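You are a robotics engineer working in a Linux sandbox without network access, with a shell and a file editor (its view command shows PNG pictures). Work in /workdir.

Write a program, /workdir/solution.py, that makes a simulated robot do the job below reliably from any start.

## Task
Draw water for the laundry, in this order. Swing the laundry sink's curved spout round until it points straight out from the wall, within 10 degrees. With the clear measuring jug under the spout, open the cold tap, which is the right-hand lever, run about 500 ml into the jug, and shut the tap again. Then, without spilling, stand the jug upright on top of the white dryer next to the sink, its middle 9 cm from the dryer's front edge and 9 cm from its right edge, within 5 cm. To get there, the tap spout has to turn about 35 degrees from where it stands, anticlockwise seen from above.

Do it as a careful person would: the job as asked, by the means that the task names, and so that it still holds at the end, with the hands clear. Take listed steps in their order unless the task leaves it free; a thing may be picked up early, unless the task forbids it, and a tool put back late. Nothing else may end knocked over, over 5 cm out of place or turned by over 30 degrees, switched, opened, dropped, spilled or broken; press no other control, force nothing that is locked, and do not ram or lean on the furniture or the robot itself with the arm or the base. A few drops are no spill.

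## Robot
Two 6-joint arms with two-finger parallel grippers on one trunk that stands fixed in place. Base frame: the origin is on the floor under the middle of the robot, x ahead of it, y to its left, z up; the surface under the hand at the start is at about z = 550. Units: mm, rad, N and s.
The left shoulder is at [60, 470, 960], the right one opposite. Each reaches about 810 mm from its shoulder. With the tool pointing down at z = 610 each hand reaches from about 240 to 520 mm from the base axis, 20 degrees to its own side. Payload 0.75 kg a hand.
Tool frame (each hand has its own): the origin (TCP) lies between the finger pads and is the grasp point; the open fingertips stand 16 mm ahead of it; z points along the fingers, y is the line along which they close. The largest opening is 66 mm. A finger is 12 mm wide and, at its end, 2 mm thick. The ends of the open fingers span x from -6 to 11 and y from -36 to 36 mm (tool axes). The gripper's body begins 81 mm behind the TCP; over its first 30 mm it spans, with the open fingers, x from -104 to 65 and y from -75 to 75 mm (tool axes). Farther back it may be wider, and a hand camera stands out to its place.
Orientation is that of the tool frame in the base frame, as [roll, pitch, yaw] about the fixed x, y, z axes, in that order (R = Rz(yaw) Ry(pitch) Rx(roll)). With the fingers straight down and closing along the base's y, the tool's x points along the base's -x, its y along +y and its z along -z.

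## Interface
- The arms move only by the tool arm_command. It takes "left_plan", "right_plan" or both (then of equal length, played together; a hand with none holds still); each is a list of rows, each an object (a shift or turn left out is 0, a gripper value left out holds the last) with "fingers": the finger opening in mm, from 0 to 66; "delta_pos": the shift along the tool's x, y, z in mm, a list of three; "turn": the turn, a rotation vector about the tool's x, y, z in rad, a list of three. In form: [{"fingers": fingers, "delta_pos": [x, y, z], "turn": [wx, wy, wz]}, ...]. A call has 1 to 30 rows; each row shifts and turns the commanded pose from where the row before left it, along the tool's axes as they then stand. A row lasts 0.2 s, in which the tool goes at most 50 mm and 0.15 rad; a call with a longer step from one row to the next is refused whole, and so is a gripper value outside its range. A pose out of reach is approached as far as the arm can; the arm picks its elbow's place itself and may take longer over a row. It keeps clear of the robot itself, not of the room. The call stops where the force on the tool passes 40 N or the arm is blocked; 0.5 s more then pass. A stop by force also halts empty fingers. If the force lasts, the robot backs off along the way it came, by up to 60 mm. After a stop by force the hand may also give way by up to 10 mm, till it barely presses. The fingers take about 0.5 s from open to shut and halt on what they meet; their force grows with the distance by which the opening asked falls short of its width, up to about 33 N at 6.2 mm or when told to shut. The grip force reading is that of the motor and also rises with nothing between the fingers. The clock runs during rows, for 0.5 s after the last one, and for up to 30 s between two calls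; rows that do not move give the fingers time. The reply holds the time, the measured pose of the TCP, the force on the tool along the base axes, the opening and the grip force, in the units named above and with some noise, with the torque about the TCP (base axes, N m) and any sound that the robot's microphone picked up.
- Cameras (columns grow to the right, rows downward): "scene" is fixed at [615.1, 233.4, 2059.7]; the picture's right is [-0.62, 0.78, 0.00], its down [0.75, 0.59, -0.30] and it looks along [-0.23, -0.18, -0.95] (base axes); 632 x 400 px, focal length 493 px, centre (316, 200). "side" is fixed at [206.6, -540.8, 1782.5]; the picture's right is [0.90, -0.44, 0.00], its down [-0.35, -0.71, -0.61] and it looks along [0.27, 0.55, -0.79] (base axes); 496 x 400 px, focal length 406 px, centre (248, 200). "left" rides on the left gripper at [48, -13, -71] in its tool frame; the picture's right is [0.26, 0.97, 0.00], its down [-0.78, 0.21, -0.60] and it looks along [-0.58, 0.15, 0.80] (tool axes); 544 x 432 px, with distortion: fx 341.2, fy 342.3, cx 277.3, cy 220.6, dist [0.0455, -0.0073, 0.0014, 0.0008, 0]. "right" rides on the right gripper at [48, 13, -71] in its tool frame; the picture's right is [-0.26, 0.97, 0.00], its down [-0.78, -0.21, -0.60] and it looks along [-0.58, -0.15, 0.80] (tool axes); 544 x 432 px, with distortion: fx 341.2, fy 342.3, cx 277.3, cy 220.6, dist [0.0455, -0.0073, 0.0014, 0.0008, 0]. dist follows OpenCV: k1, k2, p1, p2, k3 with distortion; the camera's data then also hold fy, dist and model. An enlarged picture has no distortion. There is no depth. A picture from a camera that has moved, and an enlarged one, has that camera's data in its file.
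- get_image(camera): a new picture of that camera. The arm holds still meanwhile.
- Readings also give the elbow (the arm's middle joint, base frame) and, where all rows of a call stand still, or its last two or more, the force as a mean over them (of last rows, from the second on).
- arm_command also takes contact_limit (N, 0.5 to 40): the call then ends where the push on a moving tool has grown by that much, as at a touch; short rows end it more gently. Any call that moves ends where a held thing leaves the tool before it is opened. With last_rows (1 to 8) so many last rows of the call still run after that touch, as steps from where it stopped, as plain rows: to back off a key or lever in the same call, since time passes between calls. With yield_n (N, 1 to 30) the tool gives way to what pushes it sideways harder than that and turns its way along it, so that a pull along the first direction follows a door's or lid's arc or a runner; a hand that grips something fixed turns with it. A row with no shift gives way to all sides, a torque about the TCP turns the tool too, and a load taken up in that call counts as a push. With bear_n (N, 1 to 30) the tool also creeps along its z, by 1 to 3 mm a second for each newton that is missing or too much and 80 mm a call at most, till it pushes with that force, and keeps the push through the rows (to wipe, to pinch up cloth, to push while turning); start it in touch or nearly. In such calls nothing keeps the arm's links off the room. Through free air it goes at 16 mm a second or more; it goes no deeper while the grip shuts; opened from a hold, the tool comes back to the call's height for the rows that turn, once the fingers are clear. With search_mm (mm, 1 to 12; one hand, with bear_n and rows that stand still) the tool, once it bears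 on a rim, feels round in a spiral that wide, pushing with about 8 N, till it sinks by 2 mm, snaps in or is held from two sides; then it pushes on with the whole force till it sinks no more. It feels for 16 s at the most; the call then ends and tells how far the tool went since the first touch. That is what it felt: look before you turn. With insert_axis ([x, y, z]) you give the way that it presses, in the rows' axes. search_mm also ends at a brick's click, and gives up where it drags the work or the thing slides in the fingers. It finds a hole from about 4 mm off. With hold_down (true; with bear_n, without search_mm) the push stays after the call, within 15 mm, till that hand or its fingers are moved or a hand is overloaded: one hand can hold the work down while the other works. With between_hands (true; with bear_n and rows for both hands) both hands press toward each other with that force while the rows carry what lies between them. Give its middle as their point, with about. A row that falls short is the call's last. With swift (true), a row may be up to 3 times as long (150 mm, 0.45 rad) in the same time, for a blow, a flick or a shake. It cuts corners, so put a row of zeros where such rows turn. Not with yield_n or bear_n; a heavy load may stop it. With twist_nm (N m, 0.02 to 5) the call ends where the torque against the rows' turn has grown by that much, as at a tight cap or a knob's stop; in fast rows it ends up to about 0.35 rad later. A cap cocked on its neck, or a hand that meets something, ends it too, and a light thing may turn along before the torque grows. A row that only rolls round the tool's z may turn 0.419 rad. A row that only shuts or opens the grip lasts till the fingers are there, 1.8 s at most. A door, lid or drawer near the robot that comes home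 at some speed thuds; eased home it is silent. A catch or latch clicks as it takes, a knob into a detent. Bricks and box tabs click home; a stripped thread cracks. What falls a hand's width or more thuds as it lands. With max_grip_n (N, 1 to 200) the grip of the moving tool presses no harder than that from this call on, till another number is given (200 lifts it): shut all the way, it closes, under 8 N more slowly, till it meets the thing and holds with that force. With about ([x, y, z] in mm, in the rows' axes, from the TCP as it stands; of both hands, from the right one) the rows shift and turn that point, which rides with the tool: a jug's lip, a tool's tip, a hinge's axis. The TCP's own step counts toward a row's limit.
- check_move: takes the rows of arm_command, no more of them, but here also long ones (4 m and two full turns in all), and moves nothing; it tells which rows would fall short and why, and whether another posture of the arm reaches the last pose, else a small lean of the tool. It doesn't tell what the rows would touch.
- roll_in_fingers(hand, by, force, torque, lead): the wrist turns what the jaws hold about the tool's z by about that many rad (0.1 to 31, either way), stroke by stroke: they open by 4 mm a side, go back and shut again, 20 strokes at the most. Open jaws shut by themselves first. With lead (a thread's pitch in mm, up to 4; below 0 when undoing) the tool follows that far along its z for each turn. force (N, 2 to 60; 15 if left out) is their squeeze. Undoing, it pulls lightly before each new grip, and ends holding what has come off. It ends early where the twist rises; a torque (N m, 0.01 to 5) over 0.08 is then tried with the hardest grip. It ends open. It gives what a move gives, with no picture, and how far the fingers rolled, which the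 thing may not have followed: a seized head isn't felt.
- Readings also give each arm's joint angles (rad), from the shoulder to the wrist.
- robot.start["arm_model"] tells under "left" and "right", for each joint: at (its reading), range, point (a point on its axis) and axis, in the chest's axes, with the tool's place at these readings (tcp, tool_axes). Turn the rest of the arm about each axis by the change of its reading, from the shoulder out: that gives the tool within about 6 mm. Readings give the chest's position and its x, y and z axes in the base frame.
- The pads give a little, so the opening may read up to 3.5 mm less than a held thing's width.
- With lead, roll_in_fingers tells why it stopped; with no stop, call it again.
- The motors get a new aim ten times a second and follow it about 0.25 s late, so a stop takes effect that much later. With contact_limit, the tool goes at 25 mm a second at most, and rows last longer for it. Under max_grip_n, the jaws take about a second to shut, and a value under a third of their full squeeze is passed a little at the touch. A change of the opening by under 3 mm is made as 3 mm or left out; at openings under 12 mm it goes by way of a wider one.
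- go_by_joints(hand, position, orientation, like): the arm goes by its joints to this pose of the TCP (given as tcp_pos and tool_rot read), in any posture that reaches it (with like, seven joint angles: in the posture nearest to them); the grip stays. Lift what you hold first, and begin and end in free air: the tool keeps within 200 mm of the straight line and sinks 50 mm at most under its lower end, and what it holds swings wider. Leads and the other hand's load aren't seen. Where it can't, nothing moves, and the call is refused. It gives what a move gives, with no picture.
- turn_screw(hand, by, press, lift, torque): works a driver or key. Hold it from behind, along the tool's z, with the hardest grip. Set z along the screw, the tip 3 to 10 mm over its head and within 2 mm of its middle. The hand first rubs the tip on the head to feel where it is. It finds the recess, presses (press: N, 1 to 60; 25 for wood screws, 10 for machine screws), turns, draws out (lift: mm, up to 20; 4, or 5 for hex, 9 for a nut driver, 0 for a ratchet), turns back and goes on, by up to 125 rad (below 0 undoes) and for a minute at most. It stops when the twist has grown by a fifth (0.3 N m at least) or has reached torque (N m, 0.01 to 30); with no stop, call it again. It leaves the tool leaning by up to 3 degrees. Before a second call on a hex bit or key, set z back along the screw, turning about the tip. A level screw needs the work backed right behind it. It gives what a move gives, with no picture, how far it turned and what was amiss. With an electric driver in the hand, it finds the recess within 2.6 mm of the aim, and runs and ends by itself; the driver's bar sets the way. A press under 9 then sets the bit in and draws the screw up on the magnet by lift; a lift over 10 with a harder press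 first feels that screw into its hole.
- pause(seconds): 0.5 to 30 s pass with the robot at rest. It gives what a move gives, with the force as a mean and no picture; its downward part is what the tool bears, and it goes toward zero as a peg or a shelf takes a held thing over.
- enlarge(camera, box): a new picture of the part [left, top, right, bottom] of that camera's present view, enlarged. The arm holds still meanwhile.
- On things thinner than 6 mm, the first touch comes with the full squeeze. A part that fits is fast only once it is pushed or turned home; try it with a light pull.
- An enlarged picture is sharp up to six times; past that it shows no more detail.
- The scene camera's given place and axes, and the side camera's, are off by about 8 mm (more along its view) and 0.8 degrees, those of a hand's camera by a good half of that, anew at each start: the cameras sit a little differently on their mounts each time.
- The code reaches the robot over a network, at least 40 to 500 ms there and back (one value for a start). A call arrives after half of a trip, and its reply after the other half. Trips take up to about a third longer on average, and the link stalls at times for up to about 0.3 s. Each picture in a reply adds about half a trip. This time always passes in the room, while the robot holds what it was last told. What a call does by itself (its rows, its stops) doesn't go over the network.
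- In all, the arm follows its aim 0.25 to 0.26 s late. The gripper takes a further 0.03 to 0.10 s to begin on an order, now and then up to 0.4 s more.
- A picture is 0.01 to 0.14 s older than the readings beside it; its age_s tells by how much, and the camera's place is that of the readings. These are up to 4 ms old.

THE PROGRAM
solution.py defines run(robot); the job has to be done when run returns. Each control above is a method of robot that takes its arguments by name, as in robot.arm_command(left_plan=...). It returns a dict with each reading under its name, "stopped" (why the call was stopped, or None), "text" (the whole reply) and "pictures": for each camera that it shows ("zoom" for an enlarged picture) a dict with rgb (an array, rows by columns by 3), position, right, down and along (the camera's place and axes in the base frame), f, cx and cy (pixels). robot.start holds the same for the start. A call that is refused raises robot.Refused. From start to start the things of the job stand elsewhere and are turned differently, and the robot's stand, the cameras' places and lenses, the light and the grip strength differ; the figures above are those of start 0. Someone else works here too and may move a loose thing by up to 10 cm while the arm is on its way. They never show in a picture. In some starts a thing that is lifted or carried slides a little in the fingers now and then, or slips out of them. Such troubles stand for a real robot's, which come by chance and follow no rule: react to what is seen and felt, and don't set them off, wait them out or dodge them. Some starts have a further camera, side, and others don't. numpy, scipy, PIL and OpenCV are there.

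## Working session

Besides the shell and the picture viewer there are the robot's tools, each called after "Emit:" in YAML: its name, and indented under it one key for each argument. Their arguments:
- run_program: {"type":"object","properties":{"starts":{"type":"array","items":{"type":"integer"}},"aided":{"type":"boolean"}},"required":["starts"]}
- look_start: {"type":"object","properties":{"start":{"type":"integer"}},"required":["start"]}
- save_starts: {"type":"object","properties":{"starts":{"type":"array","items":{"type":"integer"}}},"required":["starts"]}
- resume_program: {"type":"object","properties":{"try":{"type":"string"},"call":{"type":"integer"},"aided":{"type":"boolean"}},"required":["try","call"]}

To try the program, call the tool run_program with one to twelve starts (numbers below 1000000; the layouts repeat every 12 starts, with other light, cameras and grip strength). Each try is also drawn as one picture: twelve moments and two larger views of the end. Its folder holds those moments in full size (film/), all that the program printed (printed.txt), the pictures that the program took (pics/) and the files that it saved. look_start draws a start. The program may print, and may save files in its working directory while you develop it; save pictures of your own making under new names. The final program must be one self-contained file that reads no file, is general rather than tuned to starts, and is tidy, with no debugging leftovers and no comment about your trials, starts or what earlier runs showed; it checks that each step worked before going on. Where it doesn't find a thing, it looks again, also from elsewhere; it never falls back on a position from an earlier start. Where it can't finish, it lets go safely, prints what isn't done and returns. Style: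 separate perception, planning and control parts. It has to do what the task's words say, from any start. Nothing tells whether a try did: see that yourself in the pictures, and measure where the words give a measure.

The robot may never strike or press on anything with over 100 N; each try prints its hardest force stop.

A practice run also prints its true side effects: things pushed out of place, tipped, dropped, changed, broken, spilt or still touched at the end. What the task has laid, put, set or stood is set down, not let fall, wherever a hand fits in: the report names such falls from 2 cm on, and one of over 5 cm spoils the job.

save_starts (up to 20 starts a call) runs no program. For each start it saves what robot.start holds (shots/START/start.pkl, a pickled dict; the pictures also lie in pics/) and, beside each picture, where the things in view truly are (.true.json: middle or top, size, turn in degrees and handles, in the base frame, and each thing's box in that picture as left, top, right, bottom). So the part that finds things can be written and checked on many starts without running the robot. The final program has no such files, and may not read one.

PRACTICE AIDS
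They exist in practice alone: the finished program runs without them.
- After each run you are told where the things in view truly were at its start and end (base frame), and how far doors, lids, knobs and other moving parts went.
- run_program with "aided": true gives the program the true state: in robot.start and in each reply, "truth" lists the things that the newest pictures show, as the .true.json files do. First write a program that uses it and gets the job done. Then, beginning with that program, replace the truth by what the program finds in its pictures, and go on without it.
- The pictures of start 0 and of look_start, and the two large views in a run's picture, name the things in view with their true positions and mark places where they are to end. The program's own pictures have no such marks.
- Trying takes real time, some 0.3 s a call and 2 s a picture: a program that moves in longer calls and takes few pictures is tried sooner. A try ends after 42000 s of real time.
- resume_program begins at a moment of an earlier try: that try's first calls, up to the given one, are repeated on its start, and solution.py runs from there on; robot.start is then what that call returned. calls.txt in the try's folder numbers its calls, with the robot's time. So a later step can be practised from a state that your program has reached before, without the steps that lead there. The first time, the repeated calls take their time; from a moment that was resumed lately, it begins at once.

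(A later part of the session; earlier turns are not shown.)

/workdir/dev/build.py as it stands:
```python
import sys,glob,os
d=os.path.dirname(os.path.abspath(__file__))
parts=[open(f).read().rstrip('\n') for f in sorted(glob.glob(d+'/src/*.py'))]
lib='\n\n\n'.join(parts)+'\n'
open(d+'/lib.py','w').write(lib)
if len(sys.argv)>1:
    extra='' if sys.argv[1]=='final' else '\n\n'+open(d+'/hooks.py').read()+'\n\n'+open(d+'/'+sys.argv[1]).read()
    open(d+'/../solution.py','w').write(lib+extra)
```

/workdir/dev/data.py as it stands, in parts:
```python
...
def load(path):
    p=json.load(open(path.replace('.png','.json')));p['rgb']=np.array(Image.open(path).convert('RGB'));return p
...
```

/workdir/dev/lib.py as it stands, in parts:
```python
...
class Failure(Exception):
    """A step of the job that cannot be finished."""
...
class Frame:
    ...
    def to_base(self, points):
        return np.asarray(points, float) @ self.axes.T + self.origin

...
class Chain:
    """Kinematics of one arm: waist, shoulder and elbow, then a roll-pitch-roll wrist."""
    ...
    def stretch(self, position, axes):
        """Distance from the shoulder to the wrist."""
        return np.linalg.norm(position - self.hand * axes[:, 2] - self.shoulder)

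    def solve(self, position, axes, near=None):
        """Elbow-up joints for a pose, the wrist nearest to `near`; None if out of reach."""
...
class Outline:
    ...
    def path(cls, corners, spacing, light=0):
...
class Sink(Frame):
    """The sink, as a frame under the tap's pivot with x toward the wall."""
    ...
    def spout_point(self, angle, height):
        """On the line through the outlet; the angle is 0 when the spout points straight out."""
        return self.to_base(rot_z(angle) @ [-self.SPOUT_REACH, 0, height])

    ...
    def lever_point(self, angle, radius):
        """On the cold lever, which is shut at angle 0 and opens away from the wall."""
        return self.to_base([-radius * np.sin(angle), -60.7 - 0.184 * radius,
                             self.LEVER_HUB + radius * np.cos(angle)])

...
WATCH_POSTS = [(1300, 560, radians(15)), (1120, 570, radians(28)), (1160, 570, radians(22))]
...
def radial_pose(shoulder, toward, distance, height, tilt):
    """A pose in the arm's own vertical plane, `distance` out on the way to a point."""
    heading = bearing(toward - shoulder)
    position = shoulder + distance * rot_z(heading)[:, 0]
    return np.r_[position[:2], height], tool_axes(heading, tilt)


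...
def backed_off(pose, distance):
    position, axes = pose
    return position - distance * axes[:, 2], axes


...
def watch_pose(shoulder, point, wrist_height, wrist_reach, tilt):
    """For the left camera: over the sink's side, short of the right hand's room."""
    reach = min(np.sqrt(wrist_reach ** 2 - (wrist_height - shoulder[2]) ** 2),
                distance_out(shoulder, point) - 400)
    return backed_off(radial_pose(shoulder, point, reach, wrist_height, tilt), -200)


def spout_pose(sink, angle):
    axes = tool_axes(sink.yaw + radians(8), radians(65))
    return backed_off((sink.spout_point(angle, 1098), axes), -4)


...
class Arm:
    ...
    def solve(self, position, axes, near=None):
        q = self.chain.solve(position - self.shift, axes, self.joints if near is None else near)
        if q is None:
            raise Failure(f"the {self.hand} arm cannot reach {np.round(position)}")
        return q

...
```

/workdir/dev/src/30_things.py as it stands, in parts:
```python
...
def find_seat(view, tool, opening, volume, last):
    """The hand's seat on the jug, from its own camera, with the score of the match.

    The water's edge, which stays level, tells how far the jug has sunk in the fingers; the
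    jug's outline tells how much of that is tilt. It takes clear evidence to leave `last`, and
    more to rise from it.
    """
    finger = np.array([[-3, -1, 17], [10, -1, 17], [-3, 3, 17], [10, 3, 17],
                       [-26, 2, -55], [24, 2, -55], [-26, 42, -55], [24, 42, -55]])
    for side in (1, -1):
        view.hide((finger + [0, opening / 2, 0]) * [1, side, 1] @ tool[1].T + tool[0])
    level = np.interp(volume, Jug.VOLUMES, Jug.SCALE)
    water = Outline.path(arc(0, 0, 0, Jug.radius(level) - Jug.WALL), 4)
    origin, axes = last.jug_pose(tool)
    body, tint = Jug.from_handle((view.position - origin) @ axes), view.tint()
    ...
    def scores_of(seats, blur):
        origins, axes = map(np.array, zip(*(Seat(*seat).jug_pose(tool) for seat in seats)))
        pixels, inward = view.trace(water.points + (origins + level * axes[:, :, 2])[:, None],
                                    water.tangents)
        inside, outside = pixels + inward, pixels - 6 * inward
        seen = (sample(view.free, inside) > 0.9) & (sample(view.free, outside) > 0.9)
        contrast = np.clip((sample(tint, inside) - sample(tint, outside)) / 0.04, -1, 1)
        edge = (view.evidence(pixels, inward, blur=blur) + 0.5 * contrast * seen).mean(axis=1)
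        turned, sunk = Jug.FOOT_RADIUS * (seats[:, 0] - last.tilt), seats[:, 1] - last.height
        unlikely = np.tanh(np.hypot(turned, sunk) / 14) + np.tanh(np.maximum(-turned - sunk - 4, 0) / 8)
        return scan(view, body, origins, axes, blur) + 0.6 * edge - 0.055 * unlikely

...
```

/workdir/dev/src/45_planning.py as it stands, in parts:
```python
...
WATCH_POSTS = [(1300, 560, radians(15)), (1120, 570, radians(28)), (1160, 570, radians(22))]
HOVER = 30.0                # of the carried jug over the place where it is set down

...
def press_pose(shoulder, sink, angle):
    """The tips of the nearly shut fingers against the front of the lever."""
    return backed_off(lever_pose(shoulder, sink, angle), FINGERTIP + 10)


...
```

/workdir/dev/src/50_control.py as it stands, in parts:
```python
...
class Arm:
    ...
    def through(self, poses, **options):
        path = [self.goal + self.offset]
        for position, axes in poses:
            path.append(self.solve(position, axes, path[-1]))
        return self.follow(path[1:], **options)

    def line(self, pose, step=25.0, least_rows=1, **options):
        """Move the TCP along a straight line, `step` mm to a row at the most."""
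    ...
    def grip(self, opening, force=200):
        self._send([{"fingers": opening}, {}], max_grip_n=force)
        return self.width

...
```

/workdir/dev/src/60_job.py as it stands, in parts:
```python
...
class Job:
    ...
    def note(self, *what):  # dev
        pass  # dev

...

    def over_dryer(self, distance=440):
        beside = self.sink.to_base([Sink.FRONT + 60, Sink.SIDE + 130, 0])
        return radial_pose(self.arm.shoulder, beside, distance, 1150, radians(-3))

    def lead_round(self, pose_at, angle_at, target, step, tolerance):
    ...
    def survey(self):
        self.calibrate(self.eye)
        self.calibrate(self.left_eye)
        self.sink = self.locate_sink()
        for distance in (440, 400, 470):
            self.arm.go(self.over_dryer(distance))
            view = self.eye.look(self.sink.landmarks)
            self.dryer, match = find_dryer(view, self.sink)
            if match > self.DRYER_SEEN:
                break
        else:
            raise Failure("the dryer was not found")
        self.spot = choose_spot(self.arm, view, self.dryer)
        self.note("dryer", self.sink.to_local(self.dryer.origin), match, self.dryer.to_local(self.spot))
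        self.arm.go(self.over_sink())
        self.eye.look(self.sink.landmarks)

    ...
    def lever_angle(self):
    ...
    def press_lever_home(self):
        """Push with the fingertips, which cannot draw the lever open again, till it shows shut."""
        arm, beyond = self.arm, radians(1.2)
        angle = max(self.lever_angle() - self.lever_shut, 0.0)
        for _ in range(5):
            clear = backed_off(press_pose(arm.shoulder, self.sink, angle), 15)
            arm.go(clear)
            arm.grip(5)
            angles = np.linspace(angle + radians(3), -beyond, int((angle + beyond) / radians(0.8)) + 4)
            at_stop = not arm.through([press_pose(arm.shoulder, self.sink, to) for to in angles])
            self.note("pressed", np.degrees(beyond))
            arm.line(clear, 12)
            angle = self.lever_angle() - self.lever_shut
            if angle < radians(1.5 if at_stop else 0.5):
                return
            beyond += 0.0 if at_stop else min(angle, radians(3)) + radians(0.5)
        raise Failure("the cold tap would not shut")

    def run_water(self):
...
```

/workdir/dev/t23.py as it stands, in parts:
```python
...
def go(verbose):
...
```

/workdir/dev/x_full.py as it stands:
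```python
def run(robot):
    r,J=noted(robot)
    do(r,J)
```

```bash
cd /workdir; ls shots | tr '\n' ' '; cat > dev/t25.py <<'E'
import sys,pickle; sys.path.insert(0,'/workdir/dev')
from lib import *
np.set_printoptions(precision=1,suppress=True,linewidth=200)
st=pickle.load(open('/workdir/shots/8/start.pkl','rb'))
ch=Chain(st,'right'); chl=Chain(st,'left')
print(np.degrees(ch.limits))
class Free(Chain):
    pass
def q_of(ch,pose):
    lim=ch.limits.copy(); ch.limits=np.array([[-9,9]]*6); q=ch.solve(*pose); ch.limits=lim; return q
for y0 in(-220,-270,-320):
    s=Sink(800,y0,0)
    beside=s.to_base([Sink.FRONT+60,Sink.SIDE+130,0])
    for name,p in [('dryer440',radial_pose(ch.shoulder,beside,440,1150,radians(-3))),('dryer400',radial_pose(ch.shoulder,beside,400,1150,radians(-3))),('dryer470',radial_pose(ch.shoulder,beside,470,1150,radians(-3))),
        ('over_sink',radial_pose(ch.shoulder,s.to_base(Sink.DRAIN),330,1130,radians(-5))),('in_sink',radial_pose(ch.shoulder,s.to_base(Sink.DRAIN),385,860,0.)),
        ('locate',radial_pose(ch.shoulder,s.to_base(Sink.DRAIN),290,1200,0.)),('beforelever',radial_pose(ch.shoulder,s.lever_point(0,74),400,1000,radians(20)))]:
        q=q_of(ch,p); print(y0,name,p[0],None if q is None else np.degrees(q),ch.stretch(*p).round())
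E
python3 dev/t25.py; cat runs/023_start13/calls.txt | cut -c1-250
```

```text
0 1 10 11 12 13 14 15 16 17 18 19 2 3 4 5 6 7 8 9 [[-175.  175.]
 [-104.   70.]
 [   2.  178.]
 [-175.  175.]
 [-105.  126.]
 [-175.  175.]]
-220 dryer440 [ 218.5  -59.5 1150. ] [ 68.9  27.5  32.3  -0.  123.2   0. ] 596.0
-220 dryer400 [ 204.1  -96.8 1150. ] [ 68.9  14.6  53.1  -0.  115.4   0. ] 566.0
-220 dryer470 [ 229.3  -31.5 1150. ] None 619.0
-220 over_sink [ 351.4 -315.3 1130. ] [ 27.9  -0.8  77.6  -0.  108.2   0. ] 507.0
-220 in_sink [ 400.  -289.5  860. ] [ 27.9  15.9 109.2   0.   55.   -0. ] 398.0
-220 locate [ 316.1 -334.  1200. ] [ 27.9  -7.1  70.4   0.  116.7  -0. ] 527.0
-220 beforelever [ 449.1 -377.6 1000. ] [ 13.3  -3.5 108.    0.   55.5  -0. ] 402.0
-270 dryer440 [ 229.6  -63.9 1150. ] [ 67.3  27.5  32.3  -0.  123.2   0. ] 596.0
-270 dryer400 [ 214.2 -100.8 1150. ] [ 67.3  14.6  53.1  -0.  115.4   0. ] 566.0
-270 dryer470 [ 241.2  -36.3 1150. ] None 619.0
-270 over_sink [ 363.7 -341.  1130. ] [ 23.   -0.8  77.6  -0.  108.2  -0. ] 507.0
-270 in_sink [ 414.3 -319.5  860. ] [ 23.   15.9 109.2   0.   55.    0. ] 398.0
-270 locate [ 326.9 -356.6 1200. ] [ 23.   -7.1  70.4   0.  116.7  -0. ] 527.0
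-270 beforelever [ 454.3 -403.  1000. ] [  9.6  -3.5 108.    0.   55.5  -0. ] 402.0
-320 dryer440 [ 242.2  -69.5 1150. ] [ 65.5  27.5  32.3   0.  123.2   0. ] 596.0
-320 dryer400 [ 225.6 -105.9 1150. ] [ 65.5  14.6  53.1   0.  115.4   0. ] 566.0
-320 dryer470 [ 254.7  -42.1 1150. ] None 619.0
-320 over_sink [ 374.4 -369.8 1130. ] [ 17.7  -0.8  77.6  -0.  108.2  -0. ] 507.0
-320 in_sink [ 426.8 -353.2  860. ] [ 17.7  15.9 109.2  -0.   55.    0. ] 398.0
-320 locate [ 336.2 -382.  1200. ] [ 17.7  -7.1  70.4  -0.  116.7   0. ] 527.0
-320 beforelever [ 457.8 -429.3 1000. ] [  5.8  -3.5 108.   -0.   55.5   0. ] 402.0
1 0.1 s get_image
2 0.6 s get_image
3 1.0 s get_image
4 2.0 s get_image
5 3.6 s arm_command
```

```bash
cd /workdir; for r in runs/021* runs/022* runs/023*; do echo $r; grep -E " (lever|pressed|closed|gripped)" $r/notes.txt | cut -c1-150; grep STOP $r/printed.txt | cut -c1-120; done
```

```text
runs/021_start1
 81.4 #69 lever 0.25 0.94 true 0.0
 87.2 #73 gripped | e=[0.7 1.3 0.2] F=[-15.  -2.   7.] w=10.7 q=[8, 56, 45, -85, -17, 86]
116.1 #122 closed true 1.8 | e=[1.2 2.9 0.6] F=[-26.  -5.  10.] w=9.6 q=[8, 57, 44, -88, -17, 89]
118.3 #125 lever 3.00 0.45 true 1.7
119.6 #128 lever 1.50 0.93 true 1.7
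123.9 #131 pressed 0.50 true -0.0 | e=[0. 0. 0.] F=[-7. -2.  2.] w=6.2 q=[7, 50, 57, -72, -19, 69]
124.9 #133 lever 0.00 0.92 true -0.0
STOP 131 lever stopped in row 3 (right hand): the force on the tool passed its limit at 40 N (the readings are from afte
runs/021_start8
 58.1 #51 lever -1.75 0.89 true 0.0
 64.5 #56 gripped | e=[-2.3  4.9 -5.8] F=[19.  4. -4.] w=10.9 q=[6, 52, 54, -77, -19, 75]
 91.4 #101 closed true -0.0 | e=[0. 0. 0.] F=[ 0. -0.  0.] w=9.8 q=[6, 53, 52, -80, -19, 81]
 93.6 #104 lever -1.25 0.34 true -0.0
 94.9 #107 lever -1.75 0.88 true -0.0
STOP 101 lead stopped in row 9 (right hand): the force on the tool passed its limit at 40 N (the readings are from after
runs/022_start10
 60.3 #49 lever 0.75 0.97 true 0.0
 66.8 #54 gripped | e=[-0.4  3.7 -3.5] F=[18.  4. -2.] w=11.1 q=[2, 50, 59, -70, -21, 64]
 92.3 #96 closed true 0.9 | e=[-0.6  4.9 -1.9] F=[-32.  -3.   5.] w=9.9 q=[2, 51, 57, -73, -21, 68]
 94.7 #99 lever 1.25 0.97 true 0.8
runs/022_start21
 80.6 #58 lever 0.25 0.95 true 0.0
 87.7 #63 gripped | e=[-0.3  0.6 -4.1] F=[18.  1.  0.] w=11.0 q=[0, 50, 57, -67, -20, 70]
112.7 #93 closed true 1.1 | e=[-2.8  1.6 -2.2] F=[-30.  -2.   6.] w=10.0 q=[0, 51, 56, -70, -19, 73]
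115.4 #96 lever 0.75 0.96 true 0.9
runs/022_start3
 73.2 #49 lever 1.00 0.97 true 0.0
 80.9 #54 gripped | e=[-1.9  1.1 -5.9] F=[19.  3. -4.] w=11.3 q=[9, 56, 48, -86, -18, 80]
110.3 #86 closed true 2.4 | e=[-1.2  3.4 -3.1] F=[-31.  -6.   5.] w=9.9 q=[9, 56, 47, -87, -18, 82]
113.2 #89 lever 3.75 0.97 true 2.3
118.3 #92 pressed 0.00 true 1.2 | e=[ 0.3 -1.1 13.6] F=[-26.  -7.   5.] w=5.6 q=[8, 48, 59, -70, -20, 62]
119.5 #94 lever 2.25 0.96 true 0.9
124.3 #97 pressed 1.75 true -0.0 | e=[ 0.9 -2.5 13.6] F=[-36. -10.   7.] w=6.2 q=[8, 48, 58, -72, -20, 64]
125.5 #99 lever 0.75 0.95 true -0.0
STOP 56 lead stopped in row 8 (right hand): the force on the tool passed its limit at 40 N (the readings are from after 
STOP 136 seat stopped in row 9 (right hand): the force on the tool passed its limit at 40 N (the readings are from after
STOP 137 lower stopped in row 5 (right hand): the force on the tool passed its limit at 40 N (the readings are from afte
runs/022_start6
 88.4 #75 lever 0.75 0.97 true 0.0
 94.9 #80 gripped | e=[ 0.2 -1.7 -6.2] F=[22.  3. -3.] w=11.0 q=[4, 52, 53, -72, -19, 74]
120.3 #121 closed true 0.9 | e=[-1.2 -0.3 -4.5] F=[-30.  -6.   5.] w=10.1 q=[4, 53, 52, -76, -18, 79]
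122.8 #124 lever 1.75 0.96 true 0.7
126.7 #127 pressed 0.00 true -0.0 | e=[-0.7 -1.6  2.8] F=[-32.  -6.   4.] w=3.7 q=[3, 45, 65, -61, -21, 61]
127.7 #129 lever 1.00 0.96 true -0.0
runs/023_start0
100.3 #74 lever 2.80 0.92 true 0.0
107.0 #79 gripped | e=[ 0.3  3.  -2.1] F=[ 3. -1. -2.] w=10.6 q=[5, 53, 53, -76, -18, 76]
133.0 #117 closed true 1.3 | e=[-0.6  3.4 -0.2] F=[-30.  -6.   6.] w=9.5 q=[5, 53, 51, -79, -18, 81]
136.2 #120 lever 3.40 0.92 true 1.1
140.8 #123 pressed 1.20 true -0.0 | e=[-0.2  0.7 -6.7] F=[-29.  -5.   6.] w=4.8 q=[4, 47, 63, -65, -21, 63]
141.9 #125 lever 1.80 0.91 true -0.0
runs/023_start13
runs/023_start3
 75.2 #49 lever 1.80 0.96 true 0.0
 82.8 #54 gripped | e=[-0.7  0.7 -3.8] F=[22.  4. -5.] w=11.0 q=[9, 56, 47, -86, -18, 80]
112.4 #86 closed true 2.2 | e=[-1.6  2.4 -1.2] F=[-29.  -6.   7.] w=10.0 q=[9, 56, 47, -88, -18, 83]
115.2 #89 lever 4.00 0.97 true 2.0
121.0 #92 pressed 1.20 true 1.1 | e=[-1.4  1.8 -7.4] F=[-26.  -7.   6.] w=5.9 q=[8, 49, 59, -73, -20, 64]
122.2 #94 lever 1.60 0.95 true 0.9
STOP 56 lead stopped in row 8 (right hand): the force on the tool passed its limit at 40 N (the readings are from after 
runs/023_start6
 73.9 #59 lever 0.60 0.97 true 0.0
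 80.5 #64 gripped | e=[ 0.5 -2.8  0. ] F=[ 6. -0. -2.] w=11.2 q=[3, 52, 53, -73, -19, 75]
109.0 #110 closed true 2.5 | e=[-0.7 -1.9  0.5] F=[-31.  -5.   4.] w=10.1 q=[3, 52, 53, -73, -19, 76]
111.4 #113 lever 2.60 0.98 true 2.4
116.4 #116 pressed 1.20 true -0.0 | e=[0. 0. 0.] F=[-4. -1.  1.] w=3.2 q=[3, 46, 65, -62, -21, 62]
117.4 #118 lever 0.60 0.97 true -0.0
STOP 116 lever stopped in row 7 (right hand): the force on the tool passed its limit at 40 N (the readings are from afte
```

```bash
cd /workdir; cat >> dev/t25.py <<'E'
print()
s=Sink(800,-270,0); beside=s.to_base([Sink.FRONT+60,Sink.SIDE+130,0])
for d,z,t in[(425,1130,0),(380,1170,0),(455,1090,0),(420,1140,-1)]:
    p=radial_pose(ch.shoulder,beside,d,z,radians(t)); q=q_of(ch,p); print(d,z,t,p[0],np.degrees(q),ch.stretch(*p).round())
for y0 in(-220,-270,-320):
    s=Sink(800,y0,0)
    for post in WATCH_POSTS:
        p=watch_pose(chl.shoulder,s.spout_point(0,551),*post); q=q_of(chl,p); print(y0,post[:2],p[0],np.degrees(q),chl.stretch(*p).round())
    for a in(-35,0):
      for d in (240,200,170,70,0):
        p=backed_off(spout_pose(s,radians(a)),d); q=q_of(ch,p); print('  spout',y0,a,d,np.degrees(q).round(),ch.stretch(*p).round())
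E
python3 dev/t25.py | tail -48; cat dev/t23.py dev/seats.py
```

```text
-320 over_sink [ 374.4 -369.8 1130. ] [ 17.7  -0.8  77.6  -0.  108.2  -0. ] 507.0
-320 in_sink [ 426.8 -353.2  860. ] [ 17.7  15.9 109.2  -0.   55.    0. ] 398.0
-320 locate [ 336.2 -382.  1200. ] [ 17.7  -7.1  70.4  -0.  116.7   0. ] 527.0
-320 beforelever [ 457.8 -429.3 1000. ] [  5.8  -3.5 108.   -0.   55.5   0. ] 402.0

425 1130 0 [ 223.8  -77.8 1130. ] [ 67.3  16.4  54.4   0.  109.3  -0. ] 563.0
380 1170 0 [ 206.4 -119.3 1170. ] [ 67.3   9.1  56.6   0.  114.2  -0. ] 559.0
455 1090 0 [ 235.4  -50.1 1090. ] [ 67.3  21.1  55.1   0.  103.8  -0. ] 562.0
420 1140 -1 [ 221.9  -82.4 1140. ] [ 67.3  17.   51.5   0.  112.6   0. ] 569.0
-220 (1300, 560) [ 369.5   81.7 1106.8] [51.4 19.2 56.2 -0.  89.7  0. ] 560.0
-220 (1120, 570) [419.2  19.4 943.4] [51.4 27.9 77.1 -0.  47.   0. ] 508.0
-220 (1160, 570) [407.4  34.2 974.6] [51.4 26.2 72.1  0.  59.7 -0. ] 522.0
  spout -220 -35 240 [ 58.   0.  85. -56.  56.  66.] 483.0
  spout -220 -35 200 [ 53.   5.  83. -55.  52.  65.] 491.0
  spout -220 -35 170 [ 51.   9.  80. -55.  49.  64.] 499.0
  spout -220 -35 70 [ 43.  24.  66. -51.  42.  59.] 537.0
  spout -220 -35 0 [ 39.  37.  50. -45.  42.  51.] 572.0
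  spout -220 0 240 [ 51. -20. 106. -53.  51.  61.] 409.0
  spout -220 0 200 [ 46. -15. 105. -53.  44.  61.] 414.0
  spout -220 0 170 [ 43. -11. 103. -53.  40.  61.] 420.0
  spout -220 0 70 [ 35.   4.  94. -54.  30.  62.] 455.0
  spout -220 0 0 [ 31.  16.  83. -52.  27.  59.] 490.0
-270 (1300, 560) [ 356.2   71.5 1106.8] [53.4 19.2 56.2 -0.  89.7  0. ] 560.0
-270 (1120, 570) [427.4 -24.3 943.4] [53.4 36.4 62.5  0.  53.1 -0. ] 546.0
-270 (1160, 570) [416.1  -9.1 974.6] [53.4 35.4 56.5 -0.  66.1 -0. ] 559.0
  spout -270 -35 240 [ 53.  -8.  94. -54.  52.  63.] 454.0
  spout -270 -35 200 [ 48.  -3.  92. -54.  47.  63.] 461.0
  spout -270 -35 170 [ 46.   1.  90. -54.  44.  63.] 469.0
  spout -270 -35 70 [ 39.  17.  77. -51.  36.  59.] 508.0
  spout -270 -35 0 [ 35.  29.  63. -46.  34.  53.] 545.0
  spout -270 0 240 [ 42. -27. 112. -46.  45.  52.] 387.0
  spout -270 0 200 [ 38. -21. 111. -46.  39.  52.] 392.0
  spout -270 0 170 [ 35. -17. 109. -46.  34.  53.] 398.0
  spout -270 0 70 [ 28.  -0. 100. -49.  25.  55.] 433.0
  spout -270 0 0 [ 25.  12.  90. -48.  21.  54.] 469.0
-320 (1300, 560) [ 343.7   62.5 1106.8] [55.2 19.2 56.2 -0.  89.7  0. ] 560.0
-320 (1120, 570) [426.1 -55.9 943.4] [55.2 42.9 50.8  0.  58.3  0. ] 570.0
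-320 (1160, 570) [407.7 -29.4 974.6] [55.2 38.6 50.9  0.  68.5  0. ] 570.0
  spout -320 -35 240 [ 47. -15. 101. -51.  47.  58.] 428.0
  spout -320 -35 200 [ 42.  -9.  99. -50.  42.  58.] 435.0
  spout -320 -35 170 [ 40.  -5.  97. -50.  38.  58.] 443.0
  spout -320 -35 70 [ 33.  11.  86. -49.  30.  56.] 483.0
  spout -320 -35 0 [ 30.  23.  73. -45.  28.  51.] 520.0
  spout -320 0 240 [ 31. -33. 116. -34.  39.  38.] 372.0
  spout -320 0 200 [ 27. -27. 115. -33.  33.  37.] 376.0
  spout -320 0 170 [ 25. -22. 113. -34.  29.  38.] 382.0
  spout -320 0 70 [ 20.  -4. 104. -37.  19.  41.] 416.0
  spout -320 0 0 [ 18.   8.  95. -38.  16.  41.] 452.0
from seats import *
import time
C=all_seats(); C=[c for c in C if c['true'] is not None]
for c in C: c['v']=view(c)
def go(verbose):
    errs=[];run=None;t0=time.time();line='';marg=[]
    for c in C:
        if c['run']!=run or c['truth']['foot_top_z'][0] in(549,550,551,552) and c['truth']['tilt']<2: last=Seat()
        if c['run']!=run: line+='\n'+c['run']
        run=c['run']; last,sc=find_seat(c['v'],c['tool'],c['width'],c['volume'],last)
        e=np.degrees(last.tilt)-c['true']; errs.append(e)
        bad=[s for s,f in DBG if abs(np.degrees(f[0])-c['true'])>10 or np.hypot(np.degrees(f[0]-last.tilt),f[1]-last.height)>14]; marg.append(sc-max(bad,default=-.1))
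        line+=f" {np.degrees(last.tilt):.0f}/{last.height:.0f}[{c['true']:.0f}]{sc:.2f}"+(f'm{marg[-1]:.2f}' if marg[-1]<.06 else '')
    e=np.abs(errs); print('mean %.1f max %.1f >5: %d; margin min %.2f p10 %.2f; %.2fs'%(e.mean(),e.max(),(e>5).sum(),min(marg),np.percentile(marg,10),(time.time()-t0)/len(C)),line if verbose else '')
go(True)
"collects every in-hand picture of the runs, placed as the program placed it, with the true seat"
from data import *
import re
def collect(run):
    st,S=shots('/workdir/runs/'+run); ST={}
    for n,s in states(run): ST.setdefault(n,s)
    notes={int(l.split()[1][1:]):l for l in open(f'/workdir/runs/{run}/notes.txt') if l.split()[2]=='seat'}
    out=[];r=Dummy(st)
    for s in S:
        if s['n'] in notes and s['cam']=='right':
            A=Arm(r,'right');E=Eye(r,A);state=ST[s['n']];A.__dict__.update(state['arm']);E.__dict__.update(state['eye'])
            b=notes[s['n']].split('|')[0].split()
            out.append(dict(run=run,n=s['n'],file=s['file'],A=A,E=E,tool=A.pose(),width=A.width,volume=state['job']['volume'],
                true=float(b[b.index('seat',3)+1]) if 'foot' in b else None,got=float(b[3]),truth=s['truth'].get('measuring jug')))
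    return out
def view(c): return c['E'].take(load(c['file']))
def all_seats(pats=('02[1-9]*','0[3-9]*')):
    return [c for p in pats for d in sorted(glob.glob('/workdir/runs/'+p)) if os.path.exists(d+'/states.pkl') for c in collect(os.path.basename(d))]
if __name__=='__main__':
    ims=[];labs=[]
    for run,ns in (('022_start3',(123,125,131,135)),('022_start6',None)):
        C=collect(run); C=[c for c in C if c['n'] in ns] if ns else [C[i] for i in (2,3,5,6)]
        for c in C:
            v=view(c);t=v.tint();find_seat(v,c['tool'],c['width'],c['volume'])
            im=v.rgb.copy();im[v.free<.5,2]=110
            ims+=[im,np.dstack([np.uint8(np.clip((t-np.median(t))*1500+90,0,255))]*3)];labs+=[f"{run} {c['n']} true {c['true']} got {c['got']}",'']
    mont(ims,'m.png',4,0.62,labs)
```

```bash
cd /workdir/dev; python3 - <<'E'
import re
p='src/45_planning.py'; s=open(p).read()
s=s.replace("HOVER = 30.0 ","DRYER_POSTS = [(425, 1130), (380, 1170), (455, 1090)]               # distance out, height\nHOVER = 30.0 ")
open(p,'w').write(s)
p='src/60_job.py'; s=open(p).read()
s=s.replace('''    def over_dryer(self, distance=440):
        beside = self.sink.to_base([Sink.FRONT + 60, Sink.SIDE + 130, 0])
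        return radial_pose(self.arm.shoulder, beside, distance, 1150, radians(-3))
''','''    def facing_dryer(self):
        beside = self.sink.to_base([Sink.FRONT + 60, Sink.SIDE + 130, 0])
        return [radial_pose(self.arm.shoulder, beside, *post, 0.0) for post in DRYER_POSTS]
''')
s=s.replace('''        for distance in (440, 400, 470):
            self.arm.go(self.over_dryer(distance))
''','''        for pose in self.facing_dryer():
            self.arm.go(pose)
''')
s=s.replace('''        """Push with the fingertips, which cannot draw the lever open again, till it shows shut."""
        arm, beyond = self.arm, radians(1.2)
        angle = max(self.lever_angle() - self.lever_shut, 0.0)
        for _ in range(5):
            clear = backed_off(press_pose(arm.shoulder, self.sink, angle), 15)
            arm.go(clear)
            arm.grip(5)
            angles = np.linspace(angle + radians(3), -beyond, int((angle + beyond) / radians(0.8)) + 4)
            at_stop = not arm.through([press_pose(arm.shoulder, self.sink, to) for to in angles])
            self.note("pressed", np.degrees(beyond))
            arm.line(clear, 12)
            angle = self.lever_angle() - self.lever_shut
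            if angle < radians(1.5 if at_stop else 0.5):
                return
            beyond += 0.0 if at_stop else min(angle, radians(3)) + radians(0.5)
        raise Failure("the cold tap would not shut")
''','''        """Push with the fingertips, which cannot draw the lever open, till it gives no more."""
        arm, beyond = self.arm, radians(1.8)
        angle = self.lever_angle() - self.lever_shut
        for _ in range(6):
            before, start = angle, max(angle, 0.0)
            clear = backed_off(press_pose(arm.shoulder, self.sink, start), 15)
            arm.go(clear)
            arm.grip(5)
            angles = np.linspace(start + radians(3), -beyond, int((start + beyond) / radians(0.8)) + 4)
            at_stop = not arm.through([press_pose(arm.shoulder, self.sink, to) for to in angles])
            self.note("pressed", np.degrees(beyond))
            arm.line(clear, 12)
            angle = self.lever_angle() - self.lever_shut
            if angle < radians(1.5) and (at_stop or max(angle, before - angle) < radians(0.7)):
                return
            beyond += 0.0 if at_stop else np.clip(angle, 0, radians(3)) + radians(0.6)
        if angle > radians(1.5):
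            raise Failure("the cold tap would not shut")
''')
open(p,'w').write(s)
E
python3 build.py x_full.py; python3 t23.py
```

```text
mean 2.0 max 7.8 >5: 6; margin min 0.02 p10 0.06; 0.17s 
021_start1 45/83[45]0.29 44/82[46]0.35 46/82[46]0.33 45/83[46]0.28m0.04 45/83[46]0.28 43/86[46]0.30 46/81[46]0.31
021_start8 45/85[46]0.39 45/86[46]0.49 46/86[46]0.45 46/85[46]0.41 50/87[49]0.41 50/89[50]0.42 49/89[50]0.52
022_start10 42/78[45]0.25m0.06 43/79[46]0.35 52/80[50]0.47m0.06 50/83[50]0.32 49/82[50]0.36 49/82[50]0.36 47/82[50]0.32m0.05
022_start21 41/80[45]0.22 47/82[48]0.38 45/82[48]0.29 48/81[49]0.25 48/81[48]0.25 47/83[48]0.29 48/83[49]0.28
022_start3 42/85[46]0.47 43/86[46]0.52 42/86[46]0.45 44/85[46]0.47 44/85[46]0.35 44/87[46]0.46 44/86[45]0.40
022_start6 44/81[46]0.35 45/82[45]0.43 85/111[79]0.31m0.02 91/124[89]0.26 91/124[90]0.38 91/124[90]0.35 91/124[90]0.29m0.04
023_start0 46/83[46]0.47 43/94[49]0.53m0.05 42/95[50]0.49 43/93[50]0.40 44/93[50]0.43 42/94[50]0.49
023_start3 44/83[45]0.50 44/83[45]0.46 44/83[45]0.41 44/84[45]0.39 44/85[45]0.46 42/85[45]0.34
023_start6 45/83[47]0.41 46/84[46]0.43 45/84[46]0.42 46/85[46]0.40 49/91[54]0.45m0.03 49/91[53]0.37
```

```bash
cd /workdir/dev; cp src/30_things.py /tmp/30_things.bak; for w in 0.0 0.5 1.0; do cp /tmp/30_things.bak src/30_things.py; python3 - $w <<'E'
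import sys
p='src/30_things.py'; s=open(p).read()
s=s.replace("np.tanh(np.maximum(-turned - sunk - 4, 0) / 8)","np.tanh(np.maximum(-turned - sunk - 4, 0) / 8) + %s*np.tanh(((turned-sunk)/14)**2)"%sys.argv[1])
open(p,'w').write(s)
E
python3 build.py; echo w=$w; python3 t23.py | if [ $w = 0.0 ]; then head -1; else cat; fi; done; cp /tmp/30_things.bak src/30_things.py
```

```text
w=0.0
mean 2.0 max 7.8 >5: 6; margin min 0.02 p10 0.06; 0.17s 
w=0.5
mean 1.5 max 5.9 >5: 1; margin min 0.05 p10 0.09; 0.16s 
021_start1 45/83[45]0.29 44/82[46]0.35 46/82[46]0.33 45/83[46]0.28 45/83[46]0.28 43/86[46]0.30 43/84[46]0.31
021_start8 45/85[46]0.39 45/86[46]0.49 46/87[46]0.45 46/85[46]0.41 50/87[49]0.41 49/90[50]0.42 48/90[50]0.51
022_start10 42/78[45]0.25 44/78[46]0.35 52/80[50]0.47 50/83[50]0.31 49/82[50]0.36 49/82[50]0.36 47/82[50]0.32
022_start21 41/80[45]0.22 47/82[48]0.38 45/82[48]0.28 48/81[49]0.25 48/81[48]0.25 48/82[48]0.29 48/83[49]0.29
022_start3 42/85[46]0.47 43/86[46]0.52 42/86[46]0.45 44/85[46]0.47 44/85[46]0.35 45/86[46]0.46 43/86[45]0.39
022_start6 44/81[46]0.35 45/82[45]0.43 85/111[79]0.30m0.05 91/124[89]0.25 91/124[90]0.38 91/124[90]0.35 91/124[90]0.29
023_start0 46/83[46]0.47 50/86[49]0.51 50/86[50]0.50 49/87[50]0.40 49/87[50]0.44 48/87[50]0.49
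023_start3 44/83[45]0.50 44/83[45]0.46 44/83[45]0.41 44/84[45]0.39 44/85[45]0.45 42/85[45]0.35
023_start6 45/83[47]0.41 46/84[46]0.43 45/84[46]0.42 46/85[46]0.40 49/91[54]0.45m0.06 49/91[53]0.37
w=1.0
mean 1.7 max 9.6 >5: 3; margin min 0.06 p10 0.11; 0.16s 
021_start1 45/83[45]0.29 44/82[46]0.36 46/82[46]0.34 45/83[46]0.28 45/83[46]0.28 43/86[46]0.30 43/84[46]0.31
021_start8 45/85[46]0.39 45/86[46]0.49 46/87[46]0.45 46/85[46]0.41 50/87[49]0.40 49/90[50]0.42 48/90[50]0.51
022_start10 42/78[45]0.25 44/78[46]0.35 52/80[50]0.46 50/83[50]0.31 49/82[50]0.36 49/82[50]0.36 47/82[50]0.32
022_start21 41/80[45]0.22 47/82[48]0.38 45/82[48]0.28 48/81[49]0.24 48/81[48]0.25 48/82[48]0.29 48/83[49]0.29
022_start3 42/85[46]0.46 43/86[46]0.52 42/86[46]0.45 44/85[46]0.47 44/85[46]0.35 45/86[46]0.46 43/86[45]0.39
022_start6 44/81[46]0.35 45/82[45]0.43 85/111[79]0.30 91/124[89]0.24 91/124[90]0.38 91/124[90]0.35 91/124[90]0.29
023_start0 46/83[46]0.47 50/86[49]0.51 50/86[50]0.50 49/87[50]0.40 49/87[50]0.44 48/87[50]0.49
023_start3 44/83[45]0.50 44/83[45]0.46 44/83[45]0.41 44/84[45]0.39 44/85[45]0.45 42/85[45]0.34
023_start6 45/83[47]0.41 46/84[46]0.43 45/84[46]0.42 46/85[46]0.40 47/94[54]0.45 43/97[53]0.36
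```

```bash
cd /workdir/dev; python3 - <<'E'
p='src/30_things.py'; s=open(p).read()
s=s.replace("        unlikely = np.tanh(np.hypot(turned, sunk) / 14) + np.tanh(np.maximum(-turned - sunk - 4, 0) / 8)\n",
"""        unlikely = (np.tanh(np.hypot(turned, sunk) / 14)
                    + np.tanh(np.maximum(-turned - sunk - 4, 0) / 8)
                    + np.tanh(((turned - sunk) / 14) ** 2) / 2)
""")
s=s.replace("""    more to rise from it.
""","""    more if the jug would have risen, or would not have tilted and sunk together.
""")
open(p,'w').write(s)
E
python3 build.py x_full.py; python3 t23.py | head -1
```

```text
mean 1.5 max 5.9 >5: 1; margin min 0.05 p10 0.09; 0.16s 
```

Emit:
run_program:
  starts: [13,2,4,5,7,11]
  aided: true

```text
start 13: the program ran to its end; ended at 197 s after 176 calls; force stops 2, the hardest at 40 N; side effects: none; picture: runs/024_start13/film.png
truly, at the start (base frame, mm): tap spout middle [733.0, -175.0, 1130.0], turned to -35.0 degrees (shut 0.0, open 60.0); measuring jug middle [596.0, -230.0, 622.0], turned 1.0 degrees; tumble dryer top top [535.0, 460.0, 850.0], turned -90.0 degrees; tumble dryer program dial middle [236.0, 465.0, 776.0], turned to 0.0 degrees (shut 0.0, open 315.0); lint roller middle [614.0, 320.0, 1446.0], turned -96.0 degrees; hand towel middle [552.0, 598.0, 861.0], its own corners [[401.0, 700.0, 853.0], [399.0, 693.0, 859.0], [397.0, 685.0, 864.0], [415.0, 699.0, 870.0]], 26% lying open
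truly, at the end (base frame, mm): tap spout middle [719.0, -222.0, 1130.0], turned to 1.5 degrees (shut 0.0, open 60.0); measuring jug middle [318.0, 223.0, 922.0], turned -111.0 degrees; tumble dryer top top [535.0, 460.0, 850.0], turned -90.0 degrees; tumble dryer program dial middle [236.0, 465.0, 776.0], turned to 0.0 degrees (shut 0.0, open 315.0); hand towel middle [552.0, 598.0, 861.0], its own corners [[401.0, 700.0, 853.0], [399.0, 693.0, 859.0], [397.0, 685.0, 864.0], [415.0, 699.0, 870.0]], 26% lying open; lint roller middle [614.0, 320.0, 1446.0], turned -96.0 degrees
truly, parts that move: tap spout turns from 0 (shut) to 60 (open) degrees: -35 at the start, -35 to 1.5 on the way, 1.5 at the end; tumble dryer program dial turns from 0 (shut) to 315 (open) degrees: 0 at the start, 0 to 0 on the way, 0 at the end; hot tap turns from 0 (shut) to 85 (open) degrees: 0 at the start, 0 to 0 on the way, 0 at the end; cold tap turns from 0 (shut) to 85 (open) degrees: 0 at the start, 0 to 28.4 on the way, -0 at the end
STOP 82 lead stopped in row 9 (right hand): the force on the tool passed its limit at 40 N (the readings are from after the stop); the commanded pose is now the measured one
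STOP 131 lever stopped in row 7 (right hand): the force on the tool passed its limit at 40 N (the readings are from after the stop); the commanded pose is now the measured one
Done: the jug stands on the dryer with about 505 ml in it.

start 2: the program ran to its end; ended at 168 s after 140 calls; force stops 1, the hardest at 40 N; side effects: none; picture: runs/024_start2/film.png
truly, at the start (base frame, mm): tap spout middle [733.0, -225.0, 1130.0], turned to -35.0 degrees (shut 0.0, open 60.0); measuring jug middle [595.0, -309.0, 622.0], turned 180.0 degrees; tumble dryer top top [535.0, 410.0, 850.0], turned -90.0 degrees; hand towel middle [552.0, 549.0, 861.0], its own corners [[401.0, 650.0, 853.0], [399.0, 643.0, 859.0], [396.0, 635.0, 864.0], [415.0, 649.0, 870.0]], 26% lying open; tumble dryer program dial middle [236.0, 415.0, 776.0], turned to 0.0 degrees (shut 0.0, open 315.0); tumble dryer water tank middle [318.0, 598.0, 768.0], slid to 0.0 (shut 0.0, open 200.0)
truly, at the end (base frame, mm): tap spout middle [719.0, -272.0, 1130.0], turned to 1.5 degrees (shut 0.0, open 60.0); measuring jug middle [334.0, 195.0, 922.0], turned -112.0 degrees; tumble dryer top top [535.0, 410.0, 850.0], turned -90.0 degrees; hand towel middle [552.0, 549.0, 861.0], its own corners [[401.0, 650.0, 853.0], [399.0, 643.0, 859.0], [396.0, 635.0, 864.0], [415.0, 649.0, 870.0]], 26% lying open; tumble dryer program dial middle [236.0, 415.0, 776.0], turned to 0.0 degrees (shut 0.0, open 315.0); tumble dryer water tank middle [318.0, 598.0, 768.0], slid to 0.0 (shut 0.0, open 200.0)
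truly, parts that move: tap spout turns from 0 (shut) to 60 (open) degrees: -35 at the start, -35 to 1.5 on the way, 1.5 at the end; tumble dryer program dial turns from 0 (shut) to 315 (open) degrees: 0 at the start, 0 to 0 on the way, 0 at the end; tumble dryer water tank slides from 0 (shut) to 200 (open) mm: 0 at the start, 0 to 0 on the way, 0 at the end; tumble dryer start button slides from 0 (shut) to 2 (open) mm: -0 at the start, -0 to -0 on the way, -0 at the end; hot tap turns from 0 (shut) to 85 (open) degrees: 0 at the start, 0 to 0 on the way, 0 at the end; cold tap turns from 0 (shut) to 85 (open) degrees: 0 at the start, 0 to 30.1 on the way, -0 at the end
STOP 55 lead stopped in row 8 (right hand): the force on the tool passed its limit at 40 N (the readings are from after the stop); the commanded pose is now the measured one
Done: the jug stands on the dryer with about 497 ml in it.

start 4: the program ran to its end; ended at 154 s after 146 calls; force stops 0; side effects: none; picture: runs/024_start4/film.png
truly, at the start (base frame, mm): tap spout middle [733.0, -225.0, 1130.0], turned to -35.0 degrees (shut 0.0, open 60.0); measuring jug middle [571.0, -308.0, 622.0], turned 177.0 degrees; tumble dryer top top [535.0, 410.0, 850.0], turned -90.0 degrees; hand towel middle [552.0, 548.0, 861.0], its own corners [[401.0, 650.0, 853.0], [399.0, 643.0, 859.0], [397.0, 635.0, 864.0], [415.0, 649.0, 870.0]], 26% lying open; tumble dryer program dial middle [236.0, 415.0, 776.0], turned to 0.0 degrees (shut 0.0, open 315.0); tumble dryer water tank middle [318.0, 598.0, 768.0], slid to 0.0 (shut 0.0, open 200.0)
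truly, at the end (base frame, mm): tap spout middle [719.0, -273.0, 1130.0], turned to 1.8 degrees (shut 0.0, open 60.0); measuring jug middle [331.0, 192.0, 922.0], turned -112.0 degrees; tumble dryer top top [535.0, 410.0, 850.0], turned -90.0 degrees; tumble dryer program dial middle [236.0, 415.0, 776.0], turned to 0.0 degrees (shut 0.0, open 315.0); hand towel middle [552.0, 548.0, 861.0], its own corners [[401.0, 650.0, 853.0], [399.0, 643.0, 859.0], [397.0, 635.0, 864.0], [415.0, 649.0, 870.0]], 26% lying open
truly, parts that move: tap spout turns from 0 (shut) to 60 (open) degrees: -35 at the start, -35.3 to 1.8 on the way, 1.8 at the end; tumble dryer program dial turns from 0 (shut) to 315 (open) degrees: 0 at the start, 0 to 0 on the way, 0 at the end; tumble dryer water tank slides from 0 (shut) to 200 (open) mm: 0 at the start, 0 to 0 on the way, 0 at the end; tumble dryer start button slides from 0 (shut) to 2 (open) mm: -0 at the start, -0 to -0 on the way, -0 at the end; hot tap turns from 0 (shut) to 85 (open) degrees: 0 at the start, 0 to 0 on the way, 0 at the end; cold tap turns from 0 (shut) to 85 (open) degrees: 0 at the start, 0 to 29.5 on the way, -0 at the end
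Done: the jug stands on the dryer with about 501 ml in it.

start 5: the program ran to its end; ended at 180 s after 159 calls; force stops 0; side effects: none; picture: runs/024_start5/film.png
truly, at the start (base frame, mm): tap spout middle [733.0, -225.0, 1130.0], turned to -35.0 degrees (shut 0.0, open 60.0); measuring jug middle [595.0, -304.0, 622.0], turned 180.0 degrees; tumble dryer top top [535.0, 410.0, 850.0], turned -90.0 degrees; hand towel middle [552.0, 548.0, 861.0], its own corners [[401.0, 650.0, 853.0], [399.0, 643.0, 859.0], [397.0, 635.0, 864.0], [415.0, 649.0, 870.0]], 26% lying open; tumble dryer program dial middle [236.0, 415.0, 776.0], turned to 0.0 degrees (shut 0.0, open 315.0); tumble dryer water tank middle [318.0, 598.0, 768.0], slid to 0.0 (shut 0.0, open 200.0)
truly, at the end (base frame, mm): tap spout middle [719.0, -267.0, 1130.0], turned to -2.1 degrees (shut 0.0, open 60.0); measuring jug middle [335.0, 192.0, 922.0], turned -115.0 degrees; tumble dryer top top [535.0, 410.0, 850.0], turned -90.0 degrees; tumble dryer program dial middle [236.0, 415.0, 776.0], turned to 0.0 degrees (shut 0.0, open 315.0); hand towel middle [552.0, 548.0, 861.0], its own corners [[401.0, 650.0, 853.0], [399.0, 643.0, 859.0], [397.0, 635.0, 864.0], [415.0, 649.0, 870.0]], 26% lying open; tumble dryer water tank middle [318.0, 598.0, 768.0], slid to 0.0 (shut 0.0, open 200.0)
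truly, parts that move: tap spout turns from 0 (shut) to 60 (open) degrees: -35 at the start, -35 to -2.1 on the way, -2.1 at the end; tumble dryer program dial turns from 0 (shut) to 315 (open) degrees: 0 at the start, 0 to 0 on the way, 0 at the end; tumble dryer water tank slides from 0 (shut) to 200 (open) mm: 0 at the start, 0 to 0 on the way, 0 at the end; tumble dryer start button slides from 0 (shut) to 2 (open) mm: -0 at the start, -0 to -0 on the way, -0 at the end; hot tap turns from 0 (shut) to 85 (open) degrees: 0 at the start, 0 to 0 on the way, 0 at the end; cold tap turns from 0 (shut) to 85 (open) degrees: 0 at the start, 0 to 29 on the way, -0 at the end
Done: the jug stands on the dryer with about 497 ml in it.

start 7: the program ran to its end; ended at 248 s after 232 calls; force stops 0; side effects: none; picture: runs/024_start7/film.png
truly, at the start (base frame, mm): tap spout middle [733.0, -225.0, 1130.0], turned to -35.0 degrees (shut 0.0, open 60.0); measuring jug middle [576.0, -316.0, 622.0], turned 179.0 degrees; tumble dryer top top [535.0, 410.0, 850.0], turned -90.0 degrees; hand towel middle [552.0, 549.0, 861.0], its own corners [[401.0, 650.0, 853.0], [399.0, 643.0, 859.0], [396.0, 635.0, 864.0], [415.0, 649.0, 870.0]], 26% lying open; tumble dryer program dial middle [236.0, 415.0, 776.0], turned to 0.0 degrees (shut 0.0, open 315.0); tumble dryer water tank middle [318.0, 598.0, 768.0], slid to 0.0 (shut 0.0, open 200.0)
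truly, at the end (base frame, mm): tap spout middle [719.0, -274.0, 1130.0], turned to 3.3 degrees (shut 0.0, open 60.0); measuring jug middle [588.0, -282.0, 622.0], turned -151.0 degrees; tumble dryer top top [535.0, 410.0, 850.0], turned -90.0 degrees; tumble dryer program dial middle [236.0, 415.0, 776.0], turned to 0.0 degrees (shut 0.0, open 315.0); hand towel middle [552.0, 549.0, 861.0], its own corners [[401.0, 650.0, 853.0], [399.0, 643.0, 859.0], [396.0, 635.0, 864.0], [415.0, 649.0, 870.0]], 26% lying open; tumble dryer water tank middle [318.0, 598.0, 768.0], slid to 0.0 (shut 0.0, open 200.0)
truly, parts that move: tap spout turns from 0 (shut) to 60 (open) degrees: -35 at the start, -35.4 to 3.3 on the way, 3.3 at the end; tumble dryer program dial turns from 0 (shut) to 315 (open) degrees: 0 at the start, 0 to 0 on the way, 0 at the end; tumble dryer water tank slides from 0 (shut) to 200 (open) mm: 0 at the start, 0 to 0 on the way, 0 at the end; tumble dryer start button slides from 0 (shut) to 2 (open) mm: -0 at the start, -0 to -0 on the way, -0 at the end; hot tap turns from 0 (shut) to 85 (open) degrees: 0 at the start, 0 to 0 on the way, 0 at the end; cold tap turns from 0 (shut) to 85 (open) degrees: 0 at the start, 0 to 26.2 on the way, -0 at the end
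Stopped: the handle gave no firm hold. Not done: stand the jug in its place on the dryer

start 11: the program ran to its end; ended at 156 s after 152 calls; force stops 0; side effects: none; picture: runs/024_start11/film.png
truly, at the start (base frame, mm): tap spout middle [733.0, -225.0, 1130.0], turned to -35.0 degrees (shut 0.0, open 60.0); measuring jug middle [595.0, -305.0, 622.0], turned 180.0 degrees; tumble dryer top top [535.0, 410.0, 850.0], turned -90.0 degrees; hand towel middle [552.0, 549.0, 861.0], its own corners [[401.0, 650.0, 853.0], [399.0, 643.0, 859.0], [396.0, 635.0, 864.0], [415.0, 649.0, 870.0]], 26% lying open; tumble dryer program dial middle [236.0, 415.0, 776.0], turned to 0.0 degrees (shut 0.0, open 315.0); tumble dryer water tank middle [318.0, 598.0, 768.0], slid to 0.0 (shut 0.0, open 200.0)
truly, at the end (base frame, mm): tap spout middle [719.0, -272.0, 1130.0], turned to 1.6 degrees (shut 0.0, open 60.0); measuring jug middle [335.0, 192.0, 922.0], turned -113.0 degrees; tumble dryer top top [535.0, 410.0, 850.0], turned -90.0 degrees; tumble dryer program dial middle [236.0, 415.0, 776.0], turned to 0.0 degrees (shut 0.0, open 315.0); hand towel middle [552.0, 549.0, 861.0], its own corners [[401.0, 650.0, 853.0], [399.0, 643.0, 859.0], [396.0, 635.0, 864.0], [415.0, 649.0, 870.0]], 26% lying open; tumble dryer water tank middle [318.0, 598.0, 768.0], slid to 0.0 (shut 0.0, open 200.0)
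truly, parts that move: tap spout turns from 0 (shut) to 60 (open) degrees: -35 at the start, -35 to 1.6 on the way, 1.6 at the end; tumble dryer program dial turns from 0 (shut) to 315 (open) degrees: 0 at the start, 0 to 0 on the way, 0 at the end; tumble dryer water tank slides from 0 (shut) to 200 (open) mm: 0 at the start, 0 to 0 on the way, 0 at the end; tumble dryer start button slides from 0 (shut) to 2 (open) mm: -0 at the start, -0 to -0 on the way, -0 at the end; hot tap turns from 0 (shut) to 85 (open) degrees: 0 at the start, 0 to 0 on the way, 0 at the end; cold tap turns from 0 (shut) to 85 (open) degrees: 0 at the start, 0 to 29.8 on the way, -0 at the end
Done: the jug stands on the dryer with about 510 ml in it.
```

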